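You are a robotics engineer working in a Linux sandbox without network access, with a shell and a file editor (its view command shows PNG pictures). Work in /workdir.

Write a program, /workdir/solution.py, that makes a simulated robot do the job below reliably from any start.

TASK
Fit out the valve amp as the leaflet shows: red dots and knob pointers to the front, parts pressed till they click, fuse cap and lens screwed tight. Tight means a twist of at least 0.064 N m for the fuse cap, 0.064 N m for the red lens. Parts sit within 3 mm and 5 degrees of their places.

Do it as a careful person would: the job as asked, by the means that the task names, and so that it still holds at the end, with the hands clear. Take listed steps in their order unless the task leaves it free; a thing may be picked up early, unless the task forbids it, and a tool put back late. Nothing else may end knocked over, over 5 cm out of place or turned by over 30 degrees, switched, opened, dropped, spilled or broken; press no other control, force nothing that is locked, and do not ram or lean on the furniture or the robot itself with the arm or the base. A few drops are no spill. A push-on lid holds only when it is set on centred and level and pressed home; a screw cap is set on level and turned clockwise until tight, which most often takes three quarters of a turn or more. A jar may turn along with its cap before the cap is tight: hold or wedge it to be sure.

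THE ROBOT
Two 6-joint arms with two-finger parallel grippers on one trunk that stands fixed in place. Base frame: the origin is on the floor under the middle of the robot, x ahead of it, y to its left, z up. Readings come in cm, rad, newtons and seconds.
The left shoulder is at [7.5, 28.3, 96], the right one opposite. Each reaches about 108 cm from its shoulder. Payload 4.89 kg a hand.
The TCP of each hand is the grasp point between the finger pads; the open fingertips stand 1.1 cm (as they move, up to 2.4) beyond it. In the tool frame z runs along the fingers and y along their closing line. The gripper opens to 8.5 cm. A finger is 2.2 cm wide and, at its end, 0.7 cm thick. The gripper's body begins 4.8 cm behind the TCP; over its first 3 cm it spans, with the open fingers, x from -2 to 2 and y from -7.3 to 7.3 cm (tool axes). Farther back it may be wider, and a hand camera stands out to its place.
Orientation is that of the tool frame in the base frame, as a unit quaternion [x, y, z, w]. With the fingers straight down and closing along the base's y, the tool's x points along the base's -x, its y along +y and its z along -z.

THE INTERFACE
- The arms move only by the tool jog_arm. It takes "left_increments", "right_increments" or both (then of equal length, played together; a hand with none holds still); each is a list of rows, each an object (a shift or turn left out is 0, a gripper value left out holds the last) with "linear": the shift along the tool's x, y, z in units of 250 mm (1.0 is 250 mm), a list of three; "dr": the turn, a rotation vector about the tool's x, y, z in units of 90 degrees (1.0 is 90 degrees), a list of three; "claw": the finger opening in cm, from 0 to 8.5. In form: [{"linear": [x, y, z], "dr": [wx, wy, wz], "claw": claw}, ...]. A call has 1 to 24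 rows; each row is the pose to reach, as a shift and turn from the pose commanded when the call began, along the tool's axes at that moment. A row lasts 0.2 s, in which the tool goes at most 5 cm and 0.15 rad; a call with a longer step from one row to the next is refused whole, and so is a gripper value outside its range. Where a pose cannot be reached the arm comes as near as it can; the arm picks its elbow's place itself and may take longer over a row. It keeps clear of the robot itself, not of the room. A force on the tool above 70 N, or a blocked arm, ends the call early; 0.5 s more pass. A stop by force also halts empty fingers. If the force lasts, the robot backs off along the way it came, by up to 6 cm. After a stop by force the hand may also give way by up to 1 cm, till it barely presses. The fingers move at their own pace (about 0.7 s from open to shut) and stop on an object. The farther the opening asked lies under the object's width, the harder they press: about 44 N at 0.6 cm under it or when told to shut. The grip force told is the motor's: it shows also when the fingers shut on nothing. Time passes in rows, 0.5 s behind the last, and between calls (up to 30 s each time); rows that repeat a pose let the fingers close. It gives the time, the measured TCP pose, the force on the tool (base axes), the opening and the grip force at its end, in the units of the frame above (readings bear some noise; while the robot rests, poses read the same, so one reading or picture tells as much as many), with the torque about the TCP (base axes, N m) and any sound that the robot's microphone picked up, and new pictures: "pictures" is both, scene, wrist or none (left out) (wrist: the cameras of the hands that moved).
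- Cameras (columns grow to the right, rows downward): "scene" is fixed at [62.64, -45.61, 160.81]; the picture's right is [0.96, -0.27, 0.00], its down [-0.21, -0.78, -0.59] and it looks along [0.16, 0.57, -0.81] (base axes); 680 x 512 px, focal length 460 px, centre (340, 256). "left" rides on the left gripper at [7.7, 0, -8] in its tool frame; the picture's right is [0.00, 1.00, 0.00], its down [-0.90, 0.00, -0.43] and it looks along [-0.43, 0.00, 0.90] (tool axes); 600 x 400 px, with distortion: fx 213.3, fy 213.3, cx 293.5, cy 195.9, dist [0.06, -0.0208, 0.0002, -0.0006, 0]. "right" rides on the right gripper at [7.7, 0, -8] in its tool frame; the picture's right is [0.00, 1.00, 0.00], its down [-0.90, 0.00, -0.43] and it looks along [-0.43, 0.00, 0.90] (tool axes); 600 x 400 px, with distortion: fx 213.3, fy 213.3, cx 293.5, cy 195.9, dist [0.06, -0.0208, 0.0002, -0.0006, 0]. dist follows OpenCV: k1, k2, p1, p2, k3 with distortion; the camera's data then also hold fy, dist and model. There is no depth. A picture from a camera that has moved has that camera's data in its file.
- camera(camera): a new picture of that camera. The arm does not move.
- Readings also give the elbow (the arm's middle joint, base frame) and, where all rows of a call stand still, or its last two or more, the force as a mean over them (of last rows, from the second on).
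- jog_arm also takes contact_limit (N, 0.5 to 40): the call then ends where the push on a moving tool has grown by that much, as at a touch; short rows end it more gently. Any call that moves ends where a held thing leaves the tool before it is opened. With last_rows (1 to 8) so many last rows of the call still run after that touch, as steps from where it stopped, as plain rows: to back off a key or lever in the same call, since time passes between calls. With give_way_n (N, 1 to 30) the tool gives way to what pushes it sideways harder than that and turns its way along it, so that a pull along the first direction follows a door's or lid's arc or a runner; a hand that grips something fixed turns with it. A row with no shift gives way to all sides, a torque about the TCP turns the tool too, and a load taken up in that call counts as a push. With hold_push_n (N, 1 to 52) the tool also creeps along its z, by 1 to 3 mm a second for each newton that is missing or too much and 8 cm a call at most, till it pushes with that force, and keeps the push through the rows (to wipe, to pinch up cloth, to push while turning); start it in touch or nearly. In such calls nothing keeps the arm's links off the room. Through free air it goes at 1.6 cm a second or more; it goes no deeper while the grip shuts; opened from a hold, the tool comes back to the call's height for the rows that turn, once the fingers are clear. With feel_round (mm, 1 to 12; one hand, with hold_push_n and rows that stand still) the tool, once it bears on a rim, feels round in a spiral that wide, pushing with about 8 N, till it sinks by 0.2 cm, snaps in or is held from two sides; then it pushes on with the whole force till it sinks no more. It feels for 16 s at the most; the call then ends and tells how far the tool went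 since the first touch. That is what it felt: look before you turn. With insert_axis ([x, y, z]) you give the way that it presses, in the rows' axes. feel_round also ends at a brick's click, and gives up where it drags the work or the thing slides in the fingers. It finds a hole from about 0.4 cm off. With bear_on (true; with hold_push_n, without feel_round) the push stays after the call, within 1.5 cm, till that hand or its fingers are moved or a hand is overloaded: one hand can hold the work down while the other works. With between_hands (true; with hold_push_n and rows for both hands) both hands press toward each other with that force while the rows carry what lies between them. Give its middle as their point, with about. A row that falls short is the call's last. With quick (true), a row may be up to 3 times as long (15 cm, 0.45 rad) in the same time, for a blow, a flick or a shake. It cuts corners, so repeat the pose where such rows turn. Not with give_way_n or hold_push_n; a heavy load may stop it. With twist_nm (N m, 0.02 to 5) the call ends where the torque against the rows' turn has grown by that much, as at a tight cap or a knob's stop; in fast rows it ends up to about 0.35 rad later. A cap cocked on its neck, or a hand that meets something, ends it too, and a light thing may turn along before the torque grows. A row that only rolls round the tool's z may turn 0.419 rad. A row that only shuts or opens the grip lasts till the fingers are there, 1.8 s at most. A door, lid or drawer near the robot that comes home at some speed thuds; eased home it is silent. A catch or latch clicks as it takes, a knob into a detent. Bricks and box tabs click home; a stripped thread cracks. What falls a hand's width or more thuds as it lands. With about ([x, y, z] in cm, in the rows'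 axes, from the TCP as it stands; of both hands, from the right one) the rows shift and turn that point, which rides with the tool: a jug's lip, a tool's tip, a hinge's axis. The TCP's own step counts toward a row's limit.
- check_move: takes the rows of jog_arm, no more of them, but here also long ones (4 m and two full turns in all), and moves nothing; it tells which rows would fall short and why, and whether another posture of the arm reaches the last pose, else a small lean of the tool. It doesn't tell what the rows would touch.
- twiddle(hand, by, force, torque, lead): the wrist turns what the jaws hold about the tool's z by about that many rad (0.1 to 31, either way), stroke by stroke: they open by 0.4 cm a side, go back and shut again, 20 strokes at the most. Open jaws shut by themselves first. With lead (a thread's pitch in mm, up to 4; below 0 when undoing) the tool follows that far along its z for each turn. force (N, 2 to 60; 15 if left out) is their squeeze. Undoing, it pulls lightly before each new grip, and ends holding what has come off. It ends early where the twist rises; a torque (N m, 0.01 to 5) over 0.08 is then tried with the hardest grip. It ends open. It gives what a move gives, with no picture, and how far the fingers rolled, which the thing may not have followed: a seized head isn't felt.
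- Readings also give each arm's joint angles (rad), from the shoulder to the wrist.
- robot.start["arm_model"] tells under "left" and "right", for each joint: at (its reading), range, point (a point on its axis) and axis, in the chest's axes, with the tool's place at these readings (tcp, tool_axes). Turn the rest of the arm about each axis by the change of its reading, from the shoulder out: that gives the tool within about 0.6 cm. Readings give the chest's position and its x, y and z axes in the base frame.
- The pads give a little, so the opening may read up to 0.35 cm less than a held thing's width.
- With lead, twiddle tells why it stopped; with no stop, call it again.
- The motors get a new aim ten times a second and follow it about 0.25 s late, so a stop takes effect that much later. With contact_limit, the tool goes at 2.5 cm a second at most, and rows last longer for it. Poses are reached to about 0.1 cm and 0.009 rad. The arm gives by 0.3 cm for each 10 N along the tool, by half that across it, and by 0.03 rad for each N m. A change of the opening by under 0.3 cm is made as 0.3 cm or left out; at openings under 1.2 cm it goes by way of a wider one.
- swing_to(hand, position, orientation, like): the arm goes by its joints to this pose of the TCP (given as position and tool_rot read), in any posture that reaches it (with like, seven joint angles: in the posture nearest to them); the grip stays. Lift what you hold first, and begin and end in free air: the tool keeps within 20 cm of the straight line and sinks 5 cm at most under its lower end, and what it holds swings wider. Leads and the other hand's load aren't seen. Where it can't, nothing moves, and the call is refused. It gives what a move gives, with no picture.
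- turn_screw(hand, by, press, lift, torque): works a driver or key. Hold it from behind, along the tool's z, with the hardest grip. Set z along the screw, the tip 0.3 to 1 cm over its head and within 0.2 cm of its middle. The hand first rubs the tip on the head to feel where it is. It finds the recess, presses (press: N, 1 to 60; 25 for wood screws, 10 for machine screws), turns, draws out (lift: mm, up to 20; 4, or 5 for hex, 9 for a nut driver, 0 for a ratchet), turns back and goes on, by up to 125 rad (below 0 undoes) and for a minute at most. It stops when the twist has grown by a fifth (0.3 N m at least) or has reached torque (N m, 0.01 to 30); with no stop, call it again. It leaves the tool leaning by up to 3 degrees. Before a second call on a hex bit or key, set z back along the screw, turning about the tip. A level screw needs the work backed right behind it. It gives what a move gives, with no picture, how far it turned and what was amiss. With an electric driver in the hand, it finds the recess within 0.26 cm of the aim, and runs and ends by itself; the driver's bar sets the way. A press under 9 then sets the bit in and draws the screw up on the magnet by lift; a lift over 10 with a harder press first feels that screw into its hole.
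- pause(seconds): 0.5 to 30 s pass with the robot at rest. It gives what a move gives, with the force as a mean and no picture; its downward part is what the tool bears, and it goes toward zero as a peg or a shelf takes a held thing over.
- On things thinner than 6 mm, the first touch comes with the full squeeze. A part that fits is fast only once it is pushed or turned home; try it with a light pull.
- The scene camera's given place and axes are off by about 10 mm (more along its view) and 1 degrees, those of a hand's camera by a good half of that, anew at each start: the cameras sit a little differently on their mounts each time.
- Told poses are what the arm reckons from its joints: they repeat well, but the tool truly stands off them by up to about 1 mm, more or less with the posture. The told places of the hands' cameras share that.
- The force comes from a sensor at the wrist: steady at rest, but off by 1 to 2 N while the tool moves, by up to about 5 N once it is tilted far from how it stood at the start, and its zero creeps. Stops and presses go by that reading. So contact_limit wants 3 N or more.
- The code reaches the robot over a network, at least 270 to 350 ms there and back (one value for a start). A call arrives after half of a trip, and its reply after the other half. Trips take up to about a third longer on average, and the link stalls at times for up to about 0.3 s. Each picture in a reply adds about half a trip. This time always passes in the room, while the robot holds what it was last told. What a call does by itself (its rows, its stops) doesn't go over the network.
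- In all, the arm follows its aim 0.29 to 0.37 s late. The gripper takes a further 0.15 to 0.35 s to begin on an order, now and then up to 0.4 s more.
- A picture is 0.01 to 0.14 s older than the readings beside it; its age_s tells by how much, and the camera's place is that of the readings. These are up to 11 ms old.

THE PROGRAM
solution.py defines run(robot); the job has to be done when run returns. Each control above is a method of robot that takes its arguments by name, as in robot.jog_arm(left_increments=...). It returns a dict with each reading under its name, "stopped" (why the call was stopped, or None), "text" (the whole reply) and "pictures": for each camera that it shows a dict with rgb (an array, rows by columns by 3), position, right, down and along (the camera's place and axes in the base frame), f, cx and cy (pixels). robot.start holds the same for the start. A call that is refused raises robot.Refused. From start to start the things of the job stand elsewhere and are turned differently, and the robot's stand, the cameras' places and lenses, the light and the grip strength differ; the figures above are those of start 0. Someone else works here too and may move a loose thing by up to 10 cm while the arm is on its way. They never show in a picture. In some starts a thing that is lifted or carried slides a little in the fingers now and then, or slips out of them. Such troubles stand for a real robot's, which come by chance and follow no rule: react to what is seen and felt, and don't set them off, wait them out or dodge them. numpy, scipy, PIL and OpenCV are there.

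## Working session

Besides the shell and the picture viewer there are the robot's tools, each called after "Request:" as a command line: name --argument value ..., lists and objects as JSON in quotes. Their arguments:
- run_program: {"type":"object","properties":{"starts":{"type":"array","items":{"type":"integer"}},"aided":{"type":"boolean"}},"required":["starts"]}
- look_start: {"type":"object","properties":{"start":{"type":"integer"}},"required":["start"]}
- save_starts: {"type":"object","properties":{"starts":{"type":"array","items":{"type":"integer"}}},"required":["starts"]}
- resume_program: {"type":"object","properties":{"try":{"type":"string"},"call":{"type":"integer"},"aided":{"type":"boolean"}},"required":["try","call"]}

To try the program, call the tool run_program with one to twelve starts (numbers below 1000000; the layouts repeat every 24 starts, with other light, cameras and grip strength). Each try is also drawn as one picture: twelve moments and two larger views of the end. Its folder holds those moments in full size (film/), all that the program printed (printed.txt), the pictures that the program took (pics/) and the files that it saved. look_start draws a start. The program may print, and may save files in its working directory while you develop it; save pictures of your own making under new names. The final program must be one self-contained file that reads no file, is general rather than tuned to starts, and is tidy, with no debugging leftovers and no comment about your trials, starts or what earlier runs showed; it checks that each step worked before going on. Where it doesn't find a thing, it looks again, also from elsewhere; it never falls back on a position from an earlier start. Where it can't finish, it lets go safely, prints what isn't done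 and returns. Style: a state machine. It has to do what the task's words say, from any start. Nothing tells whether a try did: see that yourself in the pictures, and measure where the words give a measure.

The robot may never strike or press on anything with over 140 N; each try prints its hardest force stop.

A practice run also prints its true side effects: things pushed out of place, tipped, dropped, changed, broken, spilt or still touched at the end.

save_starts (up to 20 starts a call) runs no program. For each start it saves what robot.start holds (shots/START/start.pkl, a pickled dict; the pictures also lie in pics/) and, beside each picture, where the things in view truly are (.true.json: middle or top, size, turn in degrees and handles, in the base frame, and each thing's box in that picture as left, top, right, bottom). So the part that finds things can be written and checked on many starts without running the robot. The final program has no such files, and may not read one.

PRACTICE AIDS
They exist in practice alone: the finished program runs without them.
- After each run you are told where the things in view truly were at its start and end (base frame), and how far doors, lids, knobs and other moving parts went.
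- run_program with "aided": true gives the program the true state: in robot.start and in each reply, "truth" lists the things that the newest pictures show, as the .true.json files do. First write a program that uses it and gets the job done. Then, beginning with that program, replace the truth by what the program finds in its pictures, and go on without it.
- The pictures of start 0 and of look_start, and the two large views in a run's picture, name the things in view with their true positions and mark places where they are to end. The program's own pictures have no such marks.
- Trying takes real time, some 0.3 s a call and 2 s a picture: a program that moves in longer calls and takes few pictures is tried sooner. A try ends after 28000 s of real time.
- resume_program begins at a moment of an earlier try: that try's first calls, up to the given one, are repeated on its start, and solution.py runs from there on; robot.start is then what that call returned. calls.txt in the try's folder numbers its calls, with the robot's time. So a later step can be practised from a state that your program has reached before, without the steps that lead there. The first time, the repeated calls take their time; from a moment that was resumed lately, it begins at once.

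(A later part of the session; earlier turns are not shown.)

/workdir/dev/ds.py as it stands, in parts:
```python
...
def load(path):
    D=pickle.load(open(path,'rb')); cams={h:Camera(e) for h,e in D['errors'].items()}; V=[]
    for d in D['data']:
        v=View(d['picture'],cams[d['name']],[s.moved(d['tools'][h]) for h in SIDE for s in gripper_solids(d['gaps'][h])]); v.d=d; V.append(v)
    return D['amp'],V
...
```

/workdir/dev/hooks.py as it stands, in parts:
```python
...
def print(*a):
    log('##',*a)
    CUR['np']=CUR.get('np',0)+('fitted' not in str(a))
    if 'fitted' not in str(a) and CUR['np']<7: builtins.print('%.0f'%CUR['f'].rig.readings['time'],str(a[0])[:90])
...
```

```bash
cd /workdir && head -n 300 src/g_fitter.py
```

```text
# ---------------------------------------------------------------- the job

# A look is a point on the bench, the way from it to the camera (both in the amp's frame) and the distance.
DOT_LOOKS = [((0, 4, 0), (-0.5, 0.1, 1), 24), ((0, 4, 0), (-0.3, 0.55, 1), 20), ((0, 4, 0), (-0.45, -0.35, 1), 20),
             ((0, -2, 0), (-0.2, 0, 1), 18), ((0, 7, 0), (-0.7, 0, 1), 18)]
DOT_ROLLS = (0, -75, 75, 40, -40)
BENCH_LOOKS = [((0, 30, -4), (-0.8, -0.1, 1), 27), ((2, 30, -4), (0, 0, 1), 28), ((2, 44, -5), (-0.1, -0.2, 1), 27),
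               ((-4, 44, -5), (-0.6, 0, 1), 27), ((-14, 28, -5), (-0.3, 0, 1), 27),
               ((0, -26, -4), (-0.8, 0.1, 1), 27), ((0, -26, -4), (0, 0, 1), 28), ((12, -26, -5), (-0.3, 0.2, 1), 27),
               ((12, -34, -5), (-0.3, -0.5, 1), 27), ((-6, -40, -5), (-0.3, -0.2, 1), 27)]
SETBACKS_PER_PART, CLEAR_MARK, TIGHT = 14, 0.13, 0.064


@dataclass
class Strokes:
    """The hand's strokes at a screwed part: from the roll `first` to `last` about the tool's pose `centre`.

    `surplus` adds up by how much the twist was above TIGHT at each small step since the last free stroke."""
    centre: np.ndarray
    first: float
    last: float
    turned: float = 0.0
    surplus: float = 0.0

    def at(self, roll):
        return self.centre @ turn("z", roll)

    def roll(self, tool):
        return heading(axis_of(inverse(self.centre) @ tool, "x"))

    def follow(self, start, tool, force):
        """Count a stroke, and move the centre towards the thread's axis by how the stroke pulled the tool aside."""
        stroke = self.roll(tool) - start
        self.turned += stroke
        if stroke > 30:
            self.surplus = 0.0
            pull = (origin(tool) - origin(self.centre) + 0.01 * force) * [1, 1, 0]
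            self.centre = shift(*0.25 * (pull - np.cross(UP, pull) / np.tan(np.radians(stroke / 2)))) @ self.centre


class Fitter:
    """The state machine: each state is a method that does one step, checks it and returns the next state."""

    def __init__(self, robot):
        self.bench = Bench()
        self.rig, self.planner = Rig(robot, self.bench), Planner(self.bench)
        self.jobs = [(kind, seat) for kind in ORDER for seat in kind.seats]
        self.start_views = [self.rig.view(name, picture) for name, picture in robot.start["pictures"].items()]
        self.views, self.wrong_amps, self.mistaken, self.marks = [], [], [], []
        self.hand = self.part = self.plan = self.last_seen = self.sightings = self.as_gripped = self.strokes = None
        self.setbacks = self.searches = self.moves = 0
        self.amp_found = False

    def run(self):
        state = self.find_amp
        while state:
            try:
                state = state()
            except Setback as setback:
                print(f"{state.__name__}: {setback}")
                self.setbacks, self.moves = self.setbacks + 1, 0
                self.planner.boldness = 0.7 * min(self.setbacks, 5)
                state = self.recover if self.setbacks < SETBACKS_PER_PART else self.give_up

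    @property
    def seat(self):
        return self.bench.seat(*self.jobs[0])

    @property
    def held(self):
        """The held part in the base frame."""
        held = self.rig.held[self.hand]
        return replace(held, pose=self.rig.tool(self.hand) @ held.pose)

    def nearest_hand(self, point):
        return min(self.planner.hands, key=lambda hand: length(point - shoulder(hand)))

    def look_at_bench(self, hand, point, way, distance, roll=0):
        amp = self.bench.amp
        return self.rig.look(hand, place(amp, [point])[0], amp[:3, :3] @ way, distance,
                             axis_of(amp @ turn("z", 180 + roll), "x"))

    # ------------------------------------------------------------ states: finding things

    def find_amp(self):
        """Find the amp, and calibrate both hands' cameras on its red dots."""
        bench, sightings, hands = self.bench, [], []
        bench.amp = guess_amp(self.start_views, self.wrong_amps)
        if bench.amp is None:
            return self.give_up
        for hand in sorted(SIDE, key=lambda hand: length(origin(bench.amp) - shoulder(hand))):
            found = []
            for (point, way, distance), roll in zip(DOT_LOOKS, DOT_ROLLS):
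                view = len(found) < 3 and self.look_at_bench(
                    hand, point, np.multiply(way, [1, SIDE[hand], 1]), distance, roll * SIDE[hand])
                dots, pixels = match_dots(view, bench.amp, bench.solids(), 4.5) if view else ([], [])
                if len(dots) >= 5:
                    found.append((view, dots, pixels))
                    bench.amp = adjust(bench.amp, sightings + found, [self.rig.cameras[name] for name in hands + [hand]])
            if len(found) >= 2:
                sightings, hands = sightings + found, hands + [hand]
        if not hands:
            self.wrong_amps.append(bench.amp)
            self.start_views = [self.rig.view("scene"), *self.start_views]
            raise Setback("the amp is not where it seemed to be")
        self.planner.hands, self.sightings, self.amp_found = hands, sightings, True
        return self.survey

    def survey(self):
        """Look over the whole bench, each time from somewhat different places."""
        bench, views = self.bench, []
        looks = [(self.nearest_hand(place(bench.amp, [point])[0]), point, way, distance)
                 for point, way, distance in BENCH_LOOKS + ([] if self.sightings else DOT_LOOKS[1:4])]
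        for hand, point, way, distance in sorted(looks, key=lambda look: look[0] in self.rig.parked):
            other = min(self.searches, 1) * RANDOM.normal(size=(2, 3)) * [1, 1, 0]
            views.append(self.look_at_bench(hand, point + 5 * other[0], way + 0.3 * other[1], distance))
        self.views, self.last_seen = [view for view in views if view], None
        if self.sightings:
            self.views += [view for view, _, _ in self.sightings]
            self.calibrate()
        if not bench.leaflet:
            bench.find_leaflet(self.views)
        return self.take_stock

    def calibrate(self):
        """Refine the amp's pose and the cameras' places and colours by the first survey's pictures."""
        bench, cameras = self.bench, [self.rig.cameras[hand] for hand in self.planner.hands]
        sightings = [(view, *match_dots(view, bench.amp, bench.solids(), 0.6)) for view in self.views]
        bench.amp = adjust(bench.amp, [one for one in sightings if len(one[1]) >= 3], cameras)
        for view in self.views:
            view.relocate()
        for camera in cameras:
            camera.grey = tray_grey([view for view in self.views if view.camera is camera], bench.amp, bench.solids())
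        self.sightings = None

    def look_around(self):
        """Look, from several sides, around the place where a part was last seen."""
        middle = place(inverse(self.bench.amp), [self.last_seen])[0] * [1, 1, 0] + [0, 0, FOAM]
        hand, ways = self.nearest_hand(self.last_seen), outward(np.array([180, 100, 260, 0]) + RANDOM.uniform(-30, 30))
        views = [self.look_at_bench(hand, middle + 3 * way, 0.45 * way + UP, 24) for way in ways]
        self.views = [view for view in views if view]
        return self.take_stock

    def take_stock(self):
        """Find every part that is still to be fitted, and look closely at the doubtful ones."""
        bench, mistakes = self.bench, len(self.mistaken)
        while True:
            doubtful = [part for kind in PLAINEST_FIRST for part in self.gather(kind)]
            if not any(map(bench.missing, ORDER)):
                bench.unseen = None
            mistaken = [part for part in sorted(doubtful, key=lambda part: part.middle[1]) if self.is_mistaken(part)]
            self.mistaken += mistaken
            if not mistaken or len(self.mistaken) > mistakes + 5:
                break
        if not any(map(bench.missing, ORDER)):
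            if not bench.backdrop:
                bench.keep_backdrop(self.views)
            self.searches = 0
            return self.choose
        self.searches += 1
        if self.searches == 3:
            self.mistaken, bench.backdrop = [], []
        can_go_on = any(part.kind is self.jobs[0][0] for part in bench.loose)
        if self.searches <= (3 if can_go_on else 5):
            return self.look_around if self.last_seen is not None and self.searches == 1 else self.survey
        if not can_go_on:
            print(f"can't find a {self.jobs[0][0].name}")
            return self.give_up
        bench.unseen, self.searches = None, 0
        return self.choose

    def gather(self, kind):
        """Note down the missing parts of a kind that the views show. Gives those that need a closer look."""
        bench, found, rival = self.bench, [], 0

        def is_new(part):
            return not any(map(part.overlaps, bench.loose + [other for other in self.mistaken if other.kind is kind]))

        if bench.missing(kind):
            bench.loose += list(filter(is_new, bench.in_holes(kind, self.views)))[:bench.missing(kind)]
        for part in filter(is_new, bench.search(kind, self.views, self.last_seen) if bench.missing(kind) else []):
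            if not bench.missing(kind):
                rival = part.merit
                break
            found.append(bench.polish(part, self.views))
            bench.loose.append(found[-1])
        for view in self.views + [one.view for one in bench.backdrop]:
            view.maps.clear()
        return [part for part in found if part.merit - oddness(kind, part.spot) < max(PLAIN, rival + 0.06)]

    def is_mistaken(self, part):
        with suppress(Setback):
            return not self.examine(self.nearest_hand(part.middle), part)

    def examine(self, hand, part):
        """Take close pictures of a part and fit it anew. Gives the pictures, or none if the part isn't there."""
        kind, bench = part.kind, self.bench
        front = heading(shoulder(hand) - part.middle)
        if part.stance == LYING:
            along = heading(axis_of(part.pose, "z"))
            sides = [along + np.clip(wrap(front - along), -25, 25), front,
                     along + 180 + np.clip(wrap(front - along - 180), -25, 25)]
        else:
            front = heading(-axis_of(bench.amp, "x"))
            sides = [front - 40, front + 40]
        views, found = [], None
        for side in sides + [front - 90, front + 90, front]:
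            way = (0.3 if side == front else 0.8) * outward(side) + UP
            views += filter(None, [self.rig.look(hand, part.middle, way, 13 + 0.8 * kind.height)])
            if len(views) >= len(sides):
                found = bench.best_fit(part, views)
                if found.merit < FAINT or found.lead > 0.05:
                    break
        if not views:
            raise Setback(f"can't get a look at the {kind.name}")
        found = found or bench.best_fit(part, views)
        if found.merit < FAINT:
            bench.loose.remove(part)
            return []
        part.pose, part.spot, part.merit, part.marked = found.pose, found.spot, found.merit, False
        return views

    def read_mark(self, hand, part, views):
        """Find the dot or pointer of a standing part, going round it; if it doesn't show, it's on the far side."""
        front = heading(-axis_of(self.bench.amp, "x"))
        for side in (0, 100, -100, 160, -160, None):
            degrees, clarity = find_mark(part.kind, part.pose, self.bench.evidence(views, part))
            if clarity > (0.3 if part.kind in (SMALL_VALVE, KNOB) else 0.18) or side is None:
                break
            views += filter(None, [self.rig.look(hand, part.middle, outward(front + side) + UP, 16)])
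        part.marked = clarity > 0.08
        if not part.marked:
            degrees = heading(-unit(place(inverse(part.pose), [view.eye for view in views])).sum(0))
        part.pose = part.pose @ turn("z", degrees)

    # ------------------------------------------------------------ states: moving a part

    def choose(self):
        """Choose a part of the kind that is next: one that is in the seat's way, else the easiest to pick up."""
        if not self.jobs:
            return self.finish
        parts = [part for part in self.bench.loose if part.kind is self.jobs[0][0]]
        if not parts:
            return self.survey
        parts = [part for part in parts if clearance(part.balls, [self.seat.solid]) < 0.5] or parts
        strains = {part: self.planner.strains(part, part) for part in parts}
        if self.part not in parts or self.setbacks:
            self.part = min(parts, key=lambda part: strains[part].min())
        direct = strains[self.part].min(2) + np.minimum(self.planner.at_seat(self.seat, self.part).min(2), 6)
        self.hand = self.planner.hands[direct.min(1).argmin()] if np.isfinite(direct.min()) else self.nearest_hand(
            self.part.middle)
        return self.inspect

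    def inspect(self):
        """Look closely at the part and at what lies around it, and plan its move."""
        part = self.part
        if part.misses >= (3 if part.merit < PLAIN else 5):
            self.mistaken.append(part)
            self.lose(part)
            return self.survey
        views = self.examine(self.hand, part)
        if not views:
            return self.lose(part)
        for other in self.bench.vanished(views):
            if other is not part and not self.examine(self.hand, other):
                return self.lose(other)
        if part.kind.mark and part.stance in (UPRIGHT, IN_HOLE):
            self.read_mark(self.hand, part, views)
        self.plan = self.planner.plan(part, self.seat)
        if np.isinf(self.plan.cost) or (part.misses % 3 == 2 and part.stance == LYING):
            self.plan = min(self.plan, self.planner.rescue(part), key=lambda plan: plan.cost)
        self.moves += 1
        if np.isinf(self.plan.cost) or self.moves > 8:
            part.misses += 1
            raise Setback(f"no way to move the {part.kind.name}")
        self.hand, self.views = self.plan.hand, views
        return self.pick

    def lose(self, part):
        """A part is not where it was: look for it."""
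        print(f"the {part.kind.name} is no longer where it was")
        self.bench.loose = [other for other in self.bench.loose if other is not part]
        self.bench.unseen = FALLEN_CAGE_ZONE if part.kind is CAGE else CLUTTER_ZONE
        self.last_seen, self.searches = part.middle, 0
        return self.look_around

    def pick(self):
        rig, hand, part, plan = self.rig, self.hand, self.part, self.plan
        tool = part.pose @ plan.grasp
        opening = self.planner.opening(plan.width, tool, part)
        part.misses += 1
        rig.travel(hand, tool @ shift(z=-BACK_OFF), opening)
        evidence = self.bench.evidence([rig.still_view(hand)], part)
        in_sight = evidence[0].shows(part.balls[:, :3]).mean() > 0.5
        if in_sight and part.misses == 1 and judge(part.kind, part.pose[None], evidence, 1.5)[0] < 0.05:
            raise Setback(f"the {part.kind.name} does not show at its place")
        reply = rig.slide(hand, tool, 0.5, contact_limit=7)
        short = length(origin(rig.tool(hand)) - origin(tool))
```

```bash
cd /workdir && tail -n +301 src/g_fitter.py
```

```text
        if short < 0.35:
            if not reply["stopped"]:
                rig.settle(hand, tool)
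            rig.grip(hand, max(plan.width - 0.8, 0))
            if self.holds_firmly():
                return self.lift
            rig.grip(hand, opening)
        rig.slide(hand, tool @ shift(z=-BACK_OFF))
        raise Setback(f"missed the {part.kind.name}" if short < 0.35 else f"touched something at the {part.kind.name}")

    def lift(self):
        rig, hand, part = self.rig, self.hand, self.part
        rise = self.bench.rise(part, part)
        self.bench.loose.remove(part)
        rig.held[hand] = replace(part, pose=inverse(self.plan.grasp))
        self.as_gripped, self.marks = (rig.held[hand].pose, rig.view(hand)), []
        rig.slide(hand, shift(z=rise) @ rig.tool(hand), 0.8)
        if rig.pinches(hand) and not self.holds_firmly():
            return self.put_back
        self.check_hold()
        return self.carry

    def put_back(self):
        """The lifted part hangs by the fingertips: set it down where it came from."""
        print(f"the {self.part.kind.name} is about to slip out")
        self.plan.target = self.part
        self.rig.lower(self.hand, self.height_over_target())
        return self.set_down

    def holds_firmly(self):
        return 0.96 * self.plan.width - 0.3 < self.rig.readings[self.hand + "_finger_gap"] < 1.04 * self.plan.width + 0.4

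    def check_hold(self):
        if not self.holds_firmly():
            raise Setback(f"the {self.held.kind.name} has slipped")

    def above_target(self):
        """The tool's pose that holds the part over its target."""
        target = self.plan.target
        return shift(z=self.bench.rise(target)) @ target.pose @ inverse(self.rig.held[self.hand].pose)

    def carry(self):
        self.rig.travel(self.hand, self.above_target())
        self.check_hold()
        return self.line_up

    def line_up(self):
        """See how the part sits in the fingers and where the amp is, and correct for both."""
        rig, hand, target = self.rig, self.hand, self.plan.target
        view = rig.still_view(hand)
        self.follow_slip(view)
        if target.spot is None and target.kind.mark:
            self.follow_mark(view)
        dots, pixels = match_dots(view, self.bench.amp, self.bench.solids() + [self.held.solid], 1.2)
        if len(dots) >= 3:
            amp = adjust(self.bench.amp, [(view, dots, pixels)])
            if length(place(amp, dots) - place(self.bench.amp, dots)).mean() > 0.15:
                target.pose, self.bench.amp = amp @ inverse(self.bench.amp) @ target.pose, amp
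        tool = target.pose @ inverse(rig.held[hand].pose)
        strain = self.planner.strain(hand, self.plan.width + 0.5, tool[None], self.bench.rise(target),
                                     self.bench.obstacles(), -0.1)
        if np.isinf(strain[0]):
            raise Setback(f"the {target.kind.name} does not sit right in the fingers")
        rig.slide(hand, self.above_target())
        rig.settle(hand, self.above_target())
        return self.enter

    def follow_slip(self, view):
        held = self.rig.held[self.hand]
        pose = None if held.kind in FEATURELESS else find_slip(held.kind, *self.as_gripped, view)
        if pose is not None:
            print(f"the {held.kind.name} has slid in the fingers")
            held.pose = pose

    def follow_mark(self, view):
        """Measure where the held part's mark points, and weigh that against what was measured before."""
        held, in_hand = self.held, self.rig.held[self.hand]
        centred = shift(*0.7 * centre_line(view, held)) @ held.pose
        degrees, clarity = find_mark(held.kind, centred, [Evidence(view, [])])
        if clarity < CLEAR_MARK or abs(degrees) > 20:
            raise Setback(f"the mark on the {held.kind.name} does not show at its place")
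        so_far = heading(axis_of(inverse(self.as_gripped[0]) @ in_hand.pose, "x"))
        self.marks = [first for first in self.marks[:1] if abs(first - so_far - degrees) < 4] + [so_far + degrees]
        off = np.mean(self.marks)
        in_hand.pose = in_hand.pose @ turn("z", off - np.clip(0.6 * off, -held.kind.haze, held.kind.haze) - so_far)

    def height_over_target(self):
        return self.held.pose[2, 3] - self.plan.target.pose[2, 3]

    def felt_at(self, height):
        """The part is felt to be this high over its target: it has slid in the fingers by the difference."""
        pose = shift(z=height - self.height_over_target()) @ self.held.pose
        self.rig.held[self.hand].pose = inverse(self.rig.tool(self.hand)) @ pose

    def enter(self):
        """Lower the part onto its target, feeling for the way in where it catches."""
        rig, hand, target = self.rig, self.hand, self.plan.target
        kind, to_seat = target.kind, target.spot is None
        flat = not to_seat and target.stance != IN_HOLE
        near_enough = kind.lead_in if to_seat else 1.0 if flat else 0.55
        rig.clicked, free = False, rig.force(hand)
        if not rig.lower(hand, self.height_over_target() + 1.8)["stopped"]:
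            raise Setback(f"the {kind.name} meets nothing at its place")
        self.check_hold()
        if to_seat and self.height_over_target() > 0.3:
            rig.press(hand, 11, self.height_over_target())
        if self.height_over_target() < -0.25:
            self.felt_at(0)
        elif self.height_over_target() > near_enough and not rig.clicked and not flat:
            if kind is not SHIELD and self.height_over_target() < 2.2 and rig.is_hemmed_in(hand):
                self.felt_at(near_enough / 2)
            elif rig.feel_round(hand, 2 if to_seat and kind is CAPACITOR else 4):
                rig.lower(hand, self.height_over_target() + 0.5)
            rig.give_way(hand, free)
        if self.height_over_target() > near_enough and not rig.clicked:
            raise Setback(f"the {kind.name} catches on something")
        if self.height_over_target() < -1:
            raise Setback(f"the {kind.name} goes past its place")
        if not to_seat:
            return self.set_down
        return self.start_thread if kind in SCREWED else self.release if kind is FUSE else self.press_home

    def square_up(self):
        """Turn the part, where it stands in its seat, till its mark is straight to the front."""
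        rig, hand = self.rig, self.hand
        for _ in range(3 if self.held.kind.mark and not rig.clicked else 0):
            self.follow_mark(rig.still_view(hand))
            askew = wrap(heading(axis_of(self.plan.target.pose, "x")) - heading(axis_of(self.held.pose, "x")))
            if abs(askew) < 1:
                break
            axis = shift(*origin(self.held.pose))
            rig.slide(hand, axis @ turn("z", askew) @ inverse(axis) @ rig.tool(hand))

    def set_down(self):
        self.part = replace(self.plan.target, merit=PLAIN, misses=0)
        self.let_go()
        self.bench.loose.append(self.part)
        return self.choose

    def let_go(self):
        rig, hand = self.rig, self.hand
        rig.grip(hand, self.planner.opening(self.plan.width, rig.tool(hand)))
        rig.held[hand] = None
        rig.slide(hand, rig.tool(hand) @ shift(z=-BACK_OFF), 0.8)

    def press_home(self):
        """Press the part till it clicks."""
        self.square_up()
        height = self.height_over_target()
        self.rig.press(self.hand, 55, height + 0.4)
        if self.rig.clicked:
            return self.release
        self.felt_at(height)
        with suppress(Setback):
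            self.square_up()
        return self.press_on_top

    def press_on_top(self):
        """The fingers slide on the part before it clicks: press on its top with their tips."""
        rig, hand, seat = self.rig, self.hand, self.seat
        held, holding = rig.held[hand], rig.tool(hand)
        opening = self.planner.opening(self.plan.width, holding)
        self.let_go()
        tips = pose_of(holding[:3, :3], origin(seat.pose) + (seat.kind.height + 2) * UP) @ shift(z=0.2 - fingertip(0))
        back = rig.tool(hand)
        rig.slide(hand, shift(z=max(tips[2, 3] - back[2, 3], 0) + 1) @ back)
        rig.slide(hand, tips)
        rig.grip(hand, 0)
        touched = rig.lower(hand, 3)["stopped"]
        if touched and clearance(place_balls(rig.tool(hand), gripper_balls(0)), [seat.solid]) < seat.kind.lead_in:
            rig.press(hand, 58, 1)
        rig.slide(hand, tips)
        if rig.clicked:
            return self.count_fitted
        rig.grip(hand, opening)
        rig.slide(hand, back)
        rig.slide(hand, holding, 0.5, contact_limit=7)
        rig.grip(hand, max(self.plan.width - 0.8, 0))
        rig.held[hand] = replace(held, pose=inverse(rig.tool(hand)) @ seat.pose)
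        raise Setback(f"the {seat.kind.name} does not click home")

    def start_thread(self):
        """Find out how far the hand can roll about the part, among its neighbours."""
        centre = self.rig.tool(self.hand)
        self.strokes = Strokes(centre, *self.planner.free_rolls(self.hand, centre, self.plan.width + 0.9))
        if self.strokes.last - self.strokes.first < 15:
            raise Setback(f"no room to turn the {self.held.kind.name}")
        return self.screw

    def screw(self):
        """Turn the part clockwise by a stroke, and take a new grip."""
        rig, hand, strokes = self.rig, self.hand, self.strokes
        start = strokes.roll(rig.tool(hand))
        stopped = rig.slide(hand, strokes.at(strokes.last), twist_nm=0.06)["stopped"]
        strokes.follow(start, rig.tool(hand), rig.force(hand))
        self.regrip(strokes.first)
        if strokes.turned > 6 * 360:
            raise Setback(f"the {self.held.kind.name} does not get tight")
        return self.tighten if stopped else self.screw

    def regrip(self, roll):
        rig, hand = self.rig, self.hand
        rig.grip(hand, self.plan.width + 0.9)
        rig.slide(hand, self.strokes.at(roll))
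        rig.grip(hand, self.plan.width - 0.8)
        self.check_hold()

    def tighten(self):
        """Turn on, little by little, till the part has borne well over the twist that makes it tight."""
        rig, hand, strokes = self.rig, self.hand, self.strokes
        rig.grip(hand, self.plan.width + 0.9)
        zero = np.mean([rig.twist(hand) for _ in range(4)])
        rig.grip(hand, self.plan.width - 0.8)
        for _ in range(10):
            rig.jog(hand, rig.tool(hand) @ turn("z", [0.5, 1, 1.5]))
            strokes.turned += 1.5
            strokes.surplus += max(rig.twist(hand) - zero - TIGHT, 0)
            if strokes.surplus > 4 * TIGHT:
                return self.release if strokes.turned > 240 else self.unscrew
        return self.screw

    def unscrew(self):
        """The part got tight too early, so it sits cocked: turn it back off its thread."""
        strokes = self.strokes
        for _ in range(int((strokes.turned + 120) / (strokes.last - strokes.first)) + 1):
            self.regrip(strokes.last)
            self.rig.slide(self.hand, strokes.at(strokes.first))
        raise Setback(f"the {self.held.kind.name} sat cocked on its thread")

    def release(self):
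        self.let_go()
        return self.count_fitted

    def count_fitted(self):
        kind, seat = self.jobs.pop(0)
        print(f"{kind.name} fitted")
        self.bench.fitted.append(Part(kind, inverse(self.bench.amp) @ self.bench.seat(kind, seat).pose))
        self.setbacks = self.moves = self.planner.boldness = 0
        return self.choose

    # ------------------------------------------------------------ states: setbacks and the end

    def recover(self):
        """After a setback: put aside what is held, or look for what was dropped, and start the part anew."""
        rig, hand = self.rig, self.hand
        if not self.amp_found:
            return self.find_amp
        if not (hand and rig.held[hand]):
            return self.survey if self.bench.unseen else self.choose
        held = self.held
        rig.slide(hand, shift(z=self.bench.rise(held)) @ rig.tool(hand), 0.8)
        if not rig.pinches(hand):
            rig.held[hand] = None
            return self.lose(held)
        self.follow_slip(rig.still_view(hand))
        rather = UPRIGHT if self.plan.target.spot is None and self.holds_firmly() else LYING
        width = self.plan.width if self.holds_firmly() else rig.gap(hand)
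        plan = self.planner.put_aside(hand, rig.held[hand], width, rather=rather)
        if np.isinf(plan.cost):
            raise Setback(f"no place to put down the {held.kind.name}")
        self.plan = plan
        return self.carry

    def give_up(self):
        print("not done:", ", ".join(kind.name for kind, _ in self.jobs))
        self.jobs = []
        if self.hand and self.rig.held[self.hand]:
            with suppress(Setback):
                self.rig.lower(self.hand, self.held.middle[2] - PLATE_HEIGHT - TABLE)
                self.let_go()
        return self.finish

    def finish(self):
        for hand in sorted(SIDE, key=lambda hand: hand != self.hand) if self.bench.amp is not None else ():
            with suppress(Setback):
                self.rig.park(hand)


def run(robot):
    Fitter(robot).run()
```

```bash
cd /workdir && awk 'length>120 {print FILENAME": "FNR": "length}' src/*.py; ls dev; cat dev/hooks.py; python - <<'E'
import pickle
d=pickle.load(open('dev/marks2.pkl','rb'))
print(type(d),len(d)); print(d[0] if isinstance(d,list) else list(d)[:5])
E
```

```text
src/b_models.py: 7: 122
src/c_vision.py: 136: 122
src/c_vision.py: 337: 122
src/c_vision.py: 338: 130
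src/c_vision.py: 397: 126
src/d_bench.py: 152: 122
src/d_bench.py: 218: 121
src/d_bench.py: 263: 125
src/d_bench.py: 344: 122
src/e_motion.py: 152: 122
src/e_motion.py: 216: 128
src/f_planning.py: 111: 121
src/f_planning.py: 141: 129
src/f_planning.py: 152: 126
src/f_planning.py: 160: 121
src/f_planning.py: 181: 125
src/g_fitter.py: 101: 121
src/g_fitter.py: 331: 121
amps.py
ba0.py
brief.sh
cal0.pkl
deadends.py
det.py
drops.py
ds.py
e1.py
e2.py
e3.py
e4.py
e5.py
e6.py
flat.py
groups.pkl
groups.py
gt.pkl
gt.py
heldm.py
hooks.py
learn.py
lib0.py
m1.py
markeval.py
marks.pkl
marks.py
marks2.pkl
marks2.py
marks3.py
mock.py
mont.py
octal.py
octslip.py
paint.py
plantest.py
recal.py
routes.py
shields.py
shields2.py
showdet.py
slipeval.py
slips.pkl
slips.py
slips2.py
slips3.py
src_023
stands.py
starts.pkl
starts.py
stock.py
sub.py
sv.py
svd.py
sveval.py
svset.pkl
svset.py
svt.py
t1.py
x_drop.py
x_screw.py
x_survey.py
x_tiny.py
x_truthheld.py
x_tw.py
x_undo.py
yaws.py


# ======== dev hooks
import resource,pickle,time,traceback,builtins
LOG=open('log.txt','w'); CUR={}; SHOTS=[]; np.set_printoptions(precision=2,suppress=True,linewidth=200)
def log(*a): builtins.print('%4.0f'%CUR['f'].rig.readings['time'] if CUR else '',*a,file=LOG,flush=True)
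def print(*a):
    log('##',*a)
    CUR['np']=CUR.get('np',0)+('fitted' not in str(a))
    if 'fitted' not in str(a) and CUR['np']<7: builtins.print('%.0f'%CUR['f'].rig.readings['time'],str(a[0])[:90])
NAMES={'power valve':'black power valve','rectifier':'brown rectifier valve','capacitor':'can capacitor','small valve':'small valve','shield':'valve shield','knob':'cream knob','fuse':'mains fuse','fuse cap':'fuse cap','lens':'red lens','cage':'valve guard'}
def terr(p):
    T=[t for t in CUR.get('truth') or [] if t['name']==NAMES[p.kind.name]]
    if not T: return ''
    t=min(T,key=lambda t:length(p.middle-t['centre'])); s='ERR%s tilt%s'%(p.middle-t['centre'],t['tilt'])
    return s+(' yaw%.1f'%wrap(heading(axis_of(p.pose,'x'))-t['yaw']+90) if p.kind.mark and t['tilt']<20 else '')
def desc(p): return '%s %s m%.2f %s'%(p.kind.name,p.spot.round(1) if p.spot is not None else 'seat',p.merit,terr(p))
def patch(cls,name,after):
    f=getattr(cls,name)
    def g(self,*a,**k):
        r=f(self,*a,**k); after(self,r,*a,**k); return r
    g.__name__=name; setattr(cls,name,g)
def _call(rig,r,control,**k):
    if r.get('truth'): CUR['truth']=r['truth']
    h=k.get('camera') or ('left' if 'left_increments' in k else 'right')
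    if control=='camera':
        pic=dict(r['pictures'][h]); pic['rgb']=cv2.imencode('.jpg',pic['rgb'],[1,93])[1]; f=CUR['f']
        SHOTS.append(dict(name=h,picture=pic,truth=r.get('truth'),tools={x:rig.tool(x) for x in SIDE},gaps={x:rig.gap(x) for x in SIDE},time=rig.readings['time'],state=CUR.get('state'),amp=f.bench.amp,
            held=rig.held.get(h) and (rig.held[h].kind.name,rig.held[h].pose),part=f.part and (f.part.kind.name,f.part.pose,f.part.spot),
            loose=[(p.kind.name,p.pose,p.spot) for p in f.bench.loose],fitted=[(p.kind.name,p.pose) for p in f.bench.fitted]))
    elif r['stopped'] or r.get('heard') not in (None,'snap') or 'hold_push_n' in k:
        f=CUR['f']; o={x:y for x,y in k.items() if 'incr' not in x and x!='insert_axis'}
        log('   call',*o.values(),'F',rig.force(h),'M%.3f'%r[h+'_moment'][2],'gap',r[h+'_finger_gap'],'over%.2f'%f.height_over_target() if rig.held[h] else '',r.get('heard') or '',str(r['stopped']).split(': ')[-1][:28],*[l[-22:] for l in r['text'].split('\n') if 'first touch' in l])
patch(Rig,'call',_call)
patch(Fitter,'examine',lambda f,r,h,p:log('  exam',h[0],len(r),desc(p)))
patch(Fitter,'read_mark',lambda f,r,h,p,v:log('  mark',len(v),terr(p)))
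_fm=find_mark
def find_mark(*a):
    r=_fm(*a); CUR['mark']=r; return r
patch(Fitter,'follow_mark',lambda f,r,v:log('  held mark',np.array(CUR.get('mark',0)),terr(f.held)))
patch(Fitter,'follow_slip',lambda f,r,v:(f.plan.target.spot is None and f.held.kind.mark) or log('  held',terr(f.held)))
patch(Fitter,'felt_at',lambda f,r,h:log('  FELT',h,terr(f.held)))
patch(Rig,'twist',lambda g,r,h:CUR.setdefault('tw',[]).append('%.3f'%r))
patch(Fitter,'tighten',lambda f,r:log('  tighten',*CUR.pop('tw'),r.__name__,'turned%.0f'%f.strokes.turned,terr(f.held)))
patch(Fitter,'start_thread',lambda f,r:log('  rolls',f.strokes.first,f.strokes.last))
patch(Strokes,'follow',lambda s,r,a,T,F:log('   stroke %.0f'%s.turned,F,(origin(T)-origin(s.centre)).round(2)))
patch(Fitter,'take_stock',lambda f,r:log('  stock',*['%s%.0f'%(p.kind.name[:3],100*p.merit) for p in f.bench.loose],*[desc(p) for p in f.bench.loose if p.stance not in (IN_HOLE,UPRIGHT)][:0]))
patch(Fitter,'survey',lambda f,r:log('  amp',origin(f.bench.amp),heading(axis_of(f.bench.amp,'x')).round(2),f.planner.hands,bool(f.bench.leaflet)))
def _plan(f,r):
    if r==f.pick: P=f.plan; log('  plan %.1f'%P.cost,P.hand,'tilt%.0f lean%.0f'%(angle(axis_of(P.grasp,'z'),-UP),angle(axis_of(f.part.pose@P.grasp,'z'),-UP)),'tip%.1f'%place(P.grasp,[(0,0,fingertip(P.width))])[0,2],'w',P.width,'->',P.target.spot)
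patch(Fitter,'inspect',_plan)
patch(Rig,'nudge',lambda g,r,h,w:CUR.setdefault('n',[]).append('%.0f@%.2f'%(g.force(h)[2] if abs(w[2])>.09 else length(g.force(h)[:2]),CUR['f'].height_over_target() if g.held[h] else g.tool(h)[2,3])))
patch(Rig,'press',lambda g,r,h,*a:log('   press',*CUR.pop('n',[]),'click' if g.clicked else ''))
patch(Rig,'is_hemmed_in',lambda g,r,h,*a:log('   hemmed',*CUR.pop('n',[]),r))
for n in 'find_amp survey look_around take_stock choose inspect pick lift carry line_up enter set_down press_home press_on_top screw release recover'.split():
    def mk(n,f):
        def g(self): CUR['state']=n; return f(self)
        g.__name__=n; return g
    setattr(Fitter,n,mk(n,getattr(Fitter,n)))
def run(robot):
    f=CUR['f']=Fitter(robot); globals().get('setup',lambda f:0)(f)
    try: f.run()
    except Exception: builtins.print(traceback.format_exc()[-700:]); log(traceback.format_exc())
    builtins.print('END notes',CUR.get('np',0),'fitted',len(f.bench.fitted),'t',f.rig.readings['time'],'cpu%.0f'%time.process_time(),'MB',resource.getrusage(0).ru_maxrss//1024)
    pickle.dump(dict(data=SHOTS,amp=f.bench.amp,errors={h:c.error for h,c in f.rig.cameras.items()},greys={h:c.grey for h,c in f.rig.cameras.items()},leaflet=f.bench.leaflet and (f.bench.leaflet.pose,f.bench.leaflet.half)),open('shots.pkl','wb'))
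<class 'list'> 647
{'run': '020_start0', 'hand': 'left', 'n': 1, 'kind': 'power valve', 'state': 'line_up', 'raw': np.float64(4.719629814420443), 'cen': np.float64(6.477118076767795), 'slope': np.float64(38.38866752430872), 'c': np.float64(0.046190874560727783), 'true': np.float64(6.886439800145297), 'cl': np.float64(0.38958755722479954), 'turn': np.float64(0.0), 'lean': np.float64(0.48616765065104806), 'time': 202.9, 'crop': array([[[ 52,  45,  36],
        [ 46,  39,  30],
        [ 41,  34,  25],
        ...,
        [ 76,  69,  60],
        [ 75,  69,  60],
        [ 74,  67,  58]],

       [[ 54,  47,  38],
        [ 48,  41,  32],
        [ 43,  36,  26],
        ...,
        [ 76,  70,  61],
        [ 76,  69,  60],
        [ 74,  68,  58]],

       [[ 57,  50,  41],
        [ 50,  43,  34],
        [ 44,  37,  28],
        ...,
        [ 77,  70,  61],
        [ 76,  70,  60],
        [ 74,  68,  57]],

       ...,

       [[163, 149, 117],
        [161, 148, 116],
        [159, 146, 115],
        ...,
        [209, 197, 161],
        [209, 198, 162],
        [210, 198, 162]],

       [[161, 147, 115],
        [159, 146, 114],
        [157, 144, 113],
        ...,
        [209, 198, 162],
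        [210, 198, 162],
        [211, 199, 163]],

       [[158, 145, 113],
        [157, 144, 111],
        [155, 142, 110],
        ...,
        [211, 198, 162],
        [212, 199, 163],
        [213, 200, 164]]], shape=(200, 200, 3), dtype=uint8)}
```

```bash
cd /workdir && python - <<'E'
import pickle,numpy as np
d=pickle.load(open('dev/marks2.pkl','rb'))
for kind in ('knob','rectifier','small valve','capacitor','power valve'):
    K=[x for x in d if x['kind']==kind]
    print(kind,len(K))
    for t in sorted(set(round(float(x['turn'])/15)*15 for x in K)):
        S=[x for x in K if round(float(x['turn'])/15)*15==t]
        raw=np.array([x['raw'] for x in S]); cen=np.array([x['cen'] for x in S]); tr=np.array([x['true'] for x in S])
        m=raw+0.7*(cen-raw)
        print('  turn',t,len(S),'true mean %.2f sd %.2f'%(tr.mean(),tr.std()),'meas-true mean %.2f sd %.2f max %.1f'%((m-tr).mean(),(m-tr).std(),abs(m-tr).max()))
E
cat dev/yaws.py | head -40
```

```text
knob 208
  turn -15 186 true mean -0.11 sd 1.71 meas-true mean -0.95 sd 1.16 max 5.1
  turn 15 22 true mean 0.43 sd 5.62 meas-true mean 0.07 sd 0.81 max 1.7
rectifier 52
  turn 0 52 true mean -0.36 sd 0.95 meas-true mean -0.14 sd 1.34 max 3.1
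small valve 168
  turn -15 3 true mean 0.91 sd 0.34 meas-true mean 1.25 sd 0.23 max 1.6
  turn 0 160 true mean 1.11 sd 4.17 meas-true mean -0.37 sd 1.11 max 3.9
  turn 15 5 true mean 1.88 sd 0.62 meas-true mean -2.94 sd 0.59 max 3.8
capacitor 107
  turn 0 105 true mean 0.11 sd 2.56 meas-true mean -0.23 sd 0.95 max 2.3
  turn 15 2 true mean -0.22 sd 0.04 meas-true mean 0.85 sd 0.37 max 1.2
power valve 112
  turn 0 112 true mean -0.43 sd 1.57 meas-true mean -0.31 sd 0.72 max 2.0
import glob,re,sys,numpy as np,collections
R=collections.defaultdict(list)
for f in sorted(sum([glob.glob(f'runs/{p}_start*/log.txt') for p in sys.argv[1:]],[])):
    rest=None;held=[];tilt=None
    for l in open(f):
        m=re.search(r' mark (\d) .*yaw(-?[\d.]+)',l)
        if m: rest=float(m[2]);n=int(m[1]);held=[]
        m=re.search(r'plan \S+ (\w+) tilt(\d+)',l)
        if m: hand,tilt=m[1][0],int(m[2]); held=[]
        m=re.search(r'held mark \[ *(\S+) +(\S+) *\].*yaw(-?[\d.]+)',l)
        if m: held.append((float(m[1]),float(m[2].strip(']')),float(m[3])))
        m=re.search(r'## (.*) fitted',l)
        if m and held: R[m[1]].append((f.split('/')[1][2:],hand,tilt,n,rest,held)); held=[]
for k,v in R.items():
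    rest=np.array([x[4] for x in v]); pre=np.array([x[5][0][2]-x[5][0][0] for x in v]); h1=np.array([x[5][0][2] for x in v]); h2=np.array([x[5][-1][2] for x in v])
    s=lambda a:'%.1f±%.1f(max %.1f)'%(a.mean(),a.std(),abs(a).max())
    print(k,len(v),'rest',s(rest),'pre',s(pre),'first',s(h1),'last',s(h2),'mix',s((pre+h1+h2)/3))
    for x,p in zip(v,pre):
        if abs(x[5][-1][2])>2.4 or abs(p)>4: print('   ',*x[:5],'pre%.1f'%p,x[5])
```

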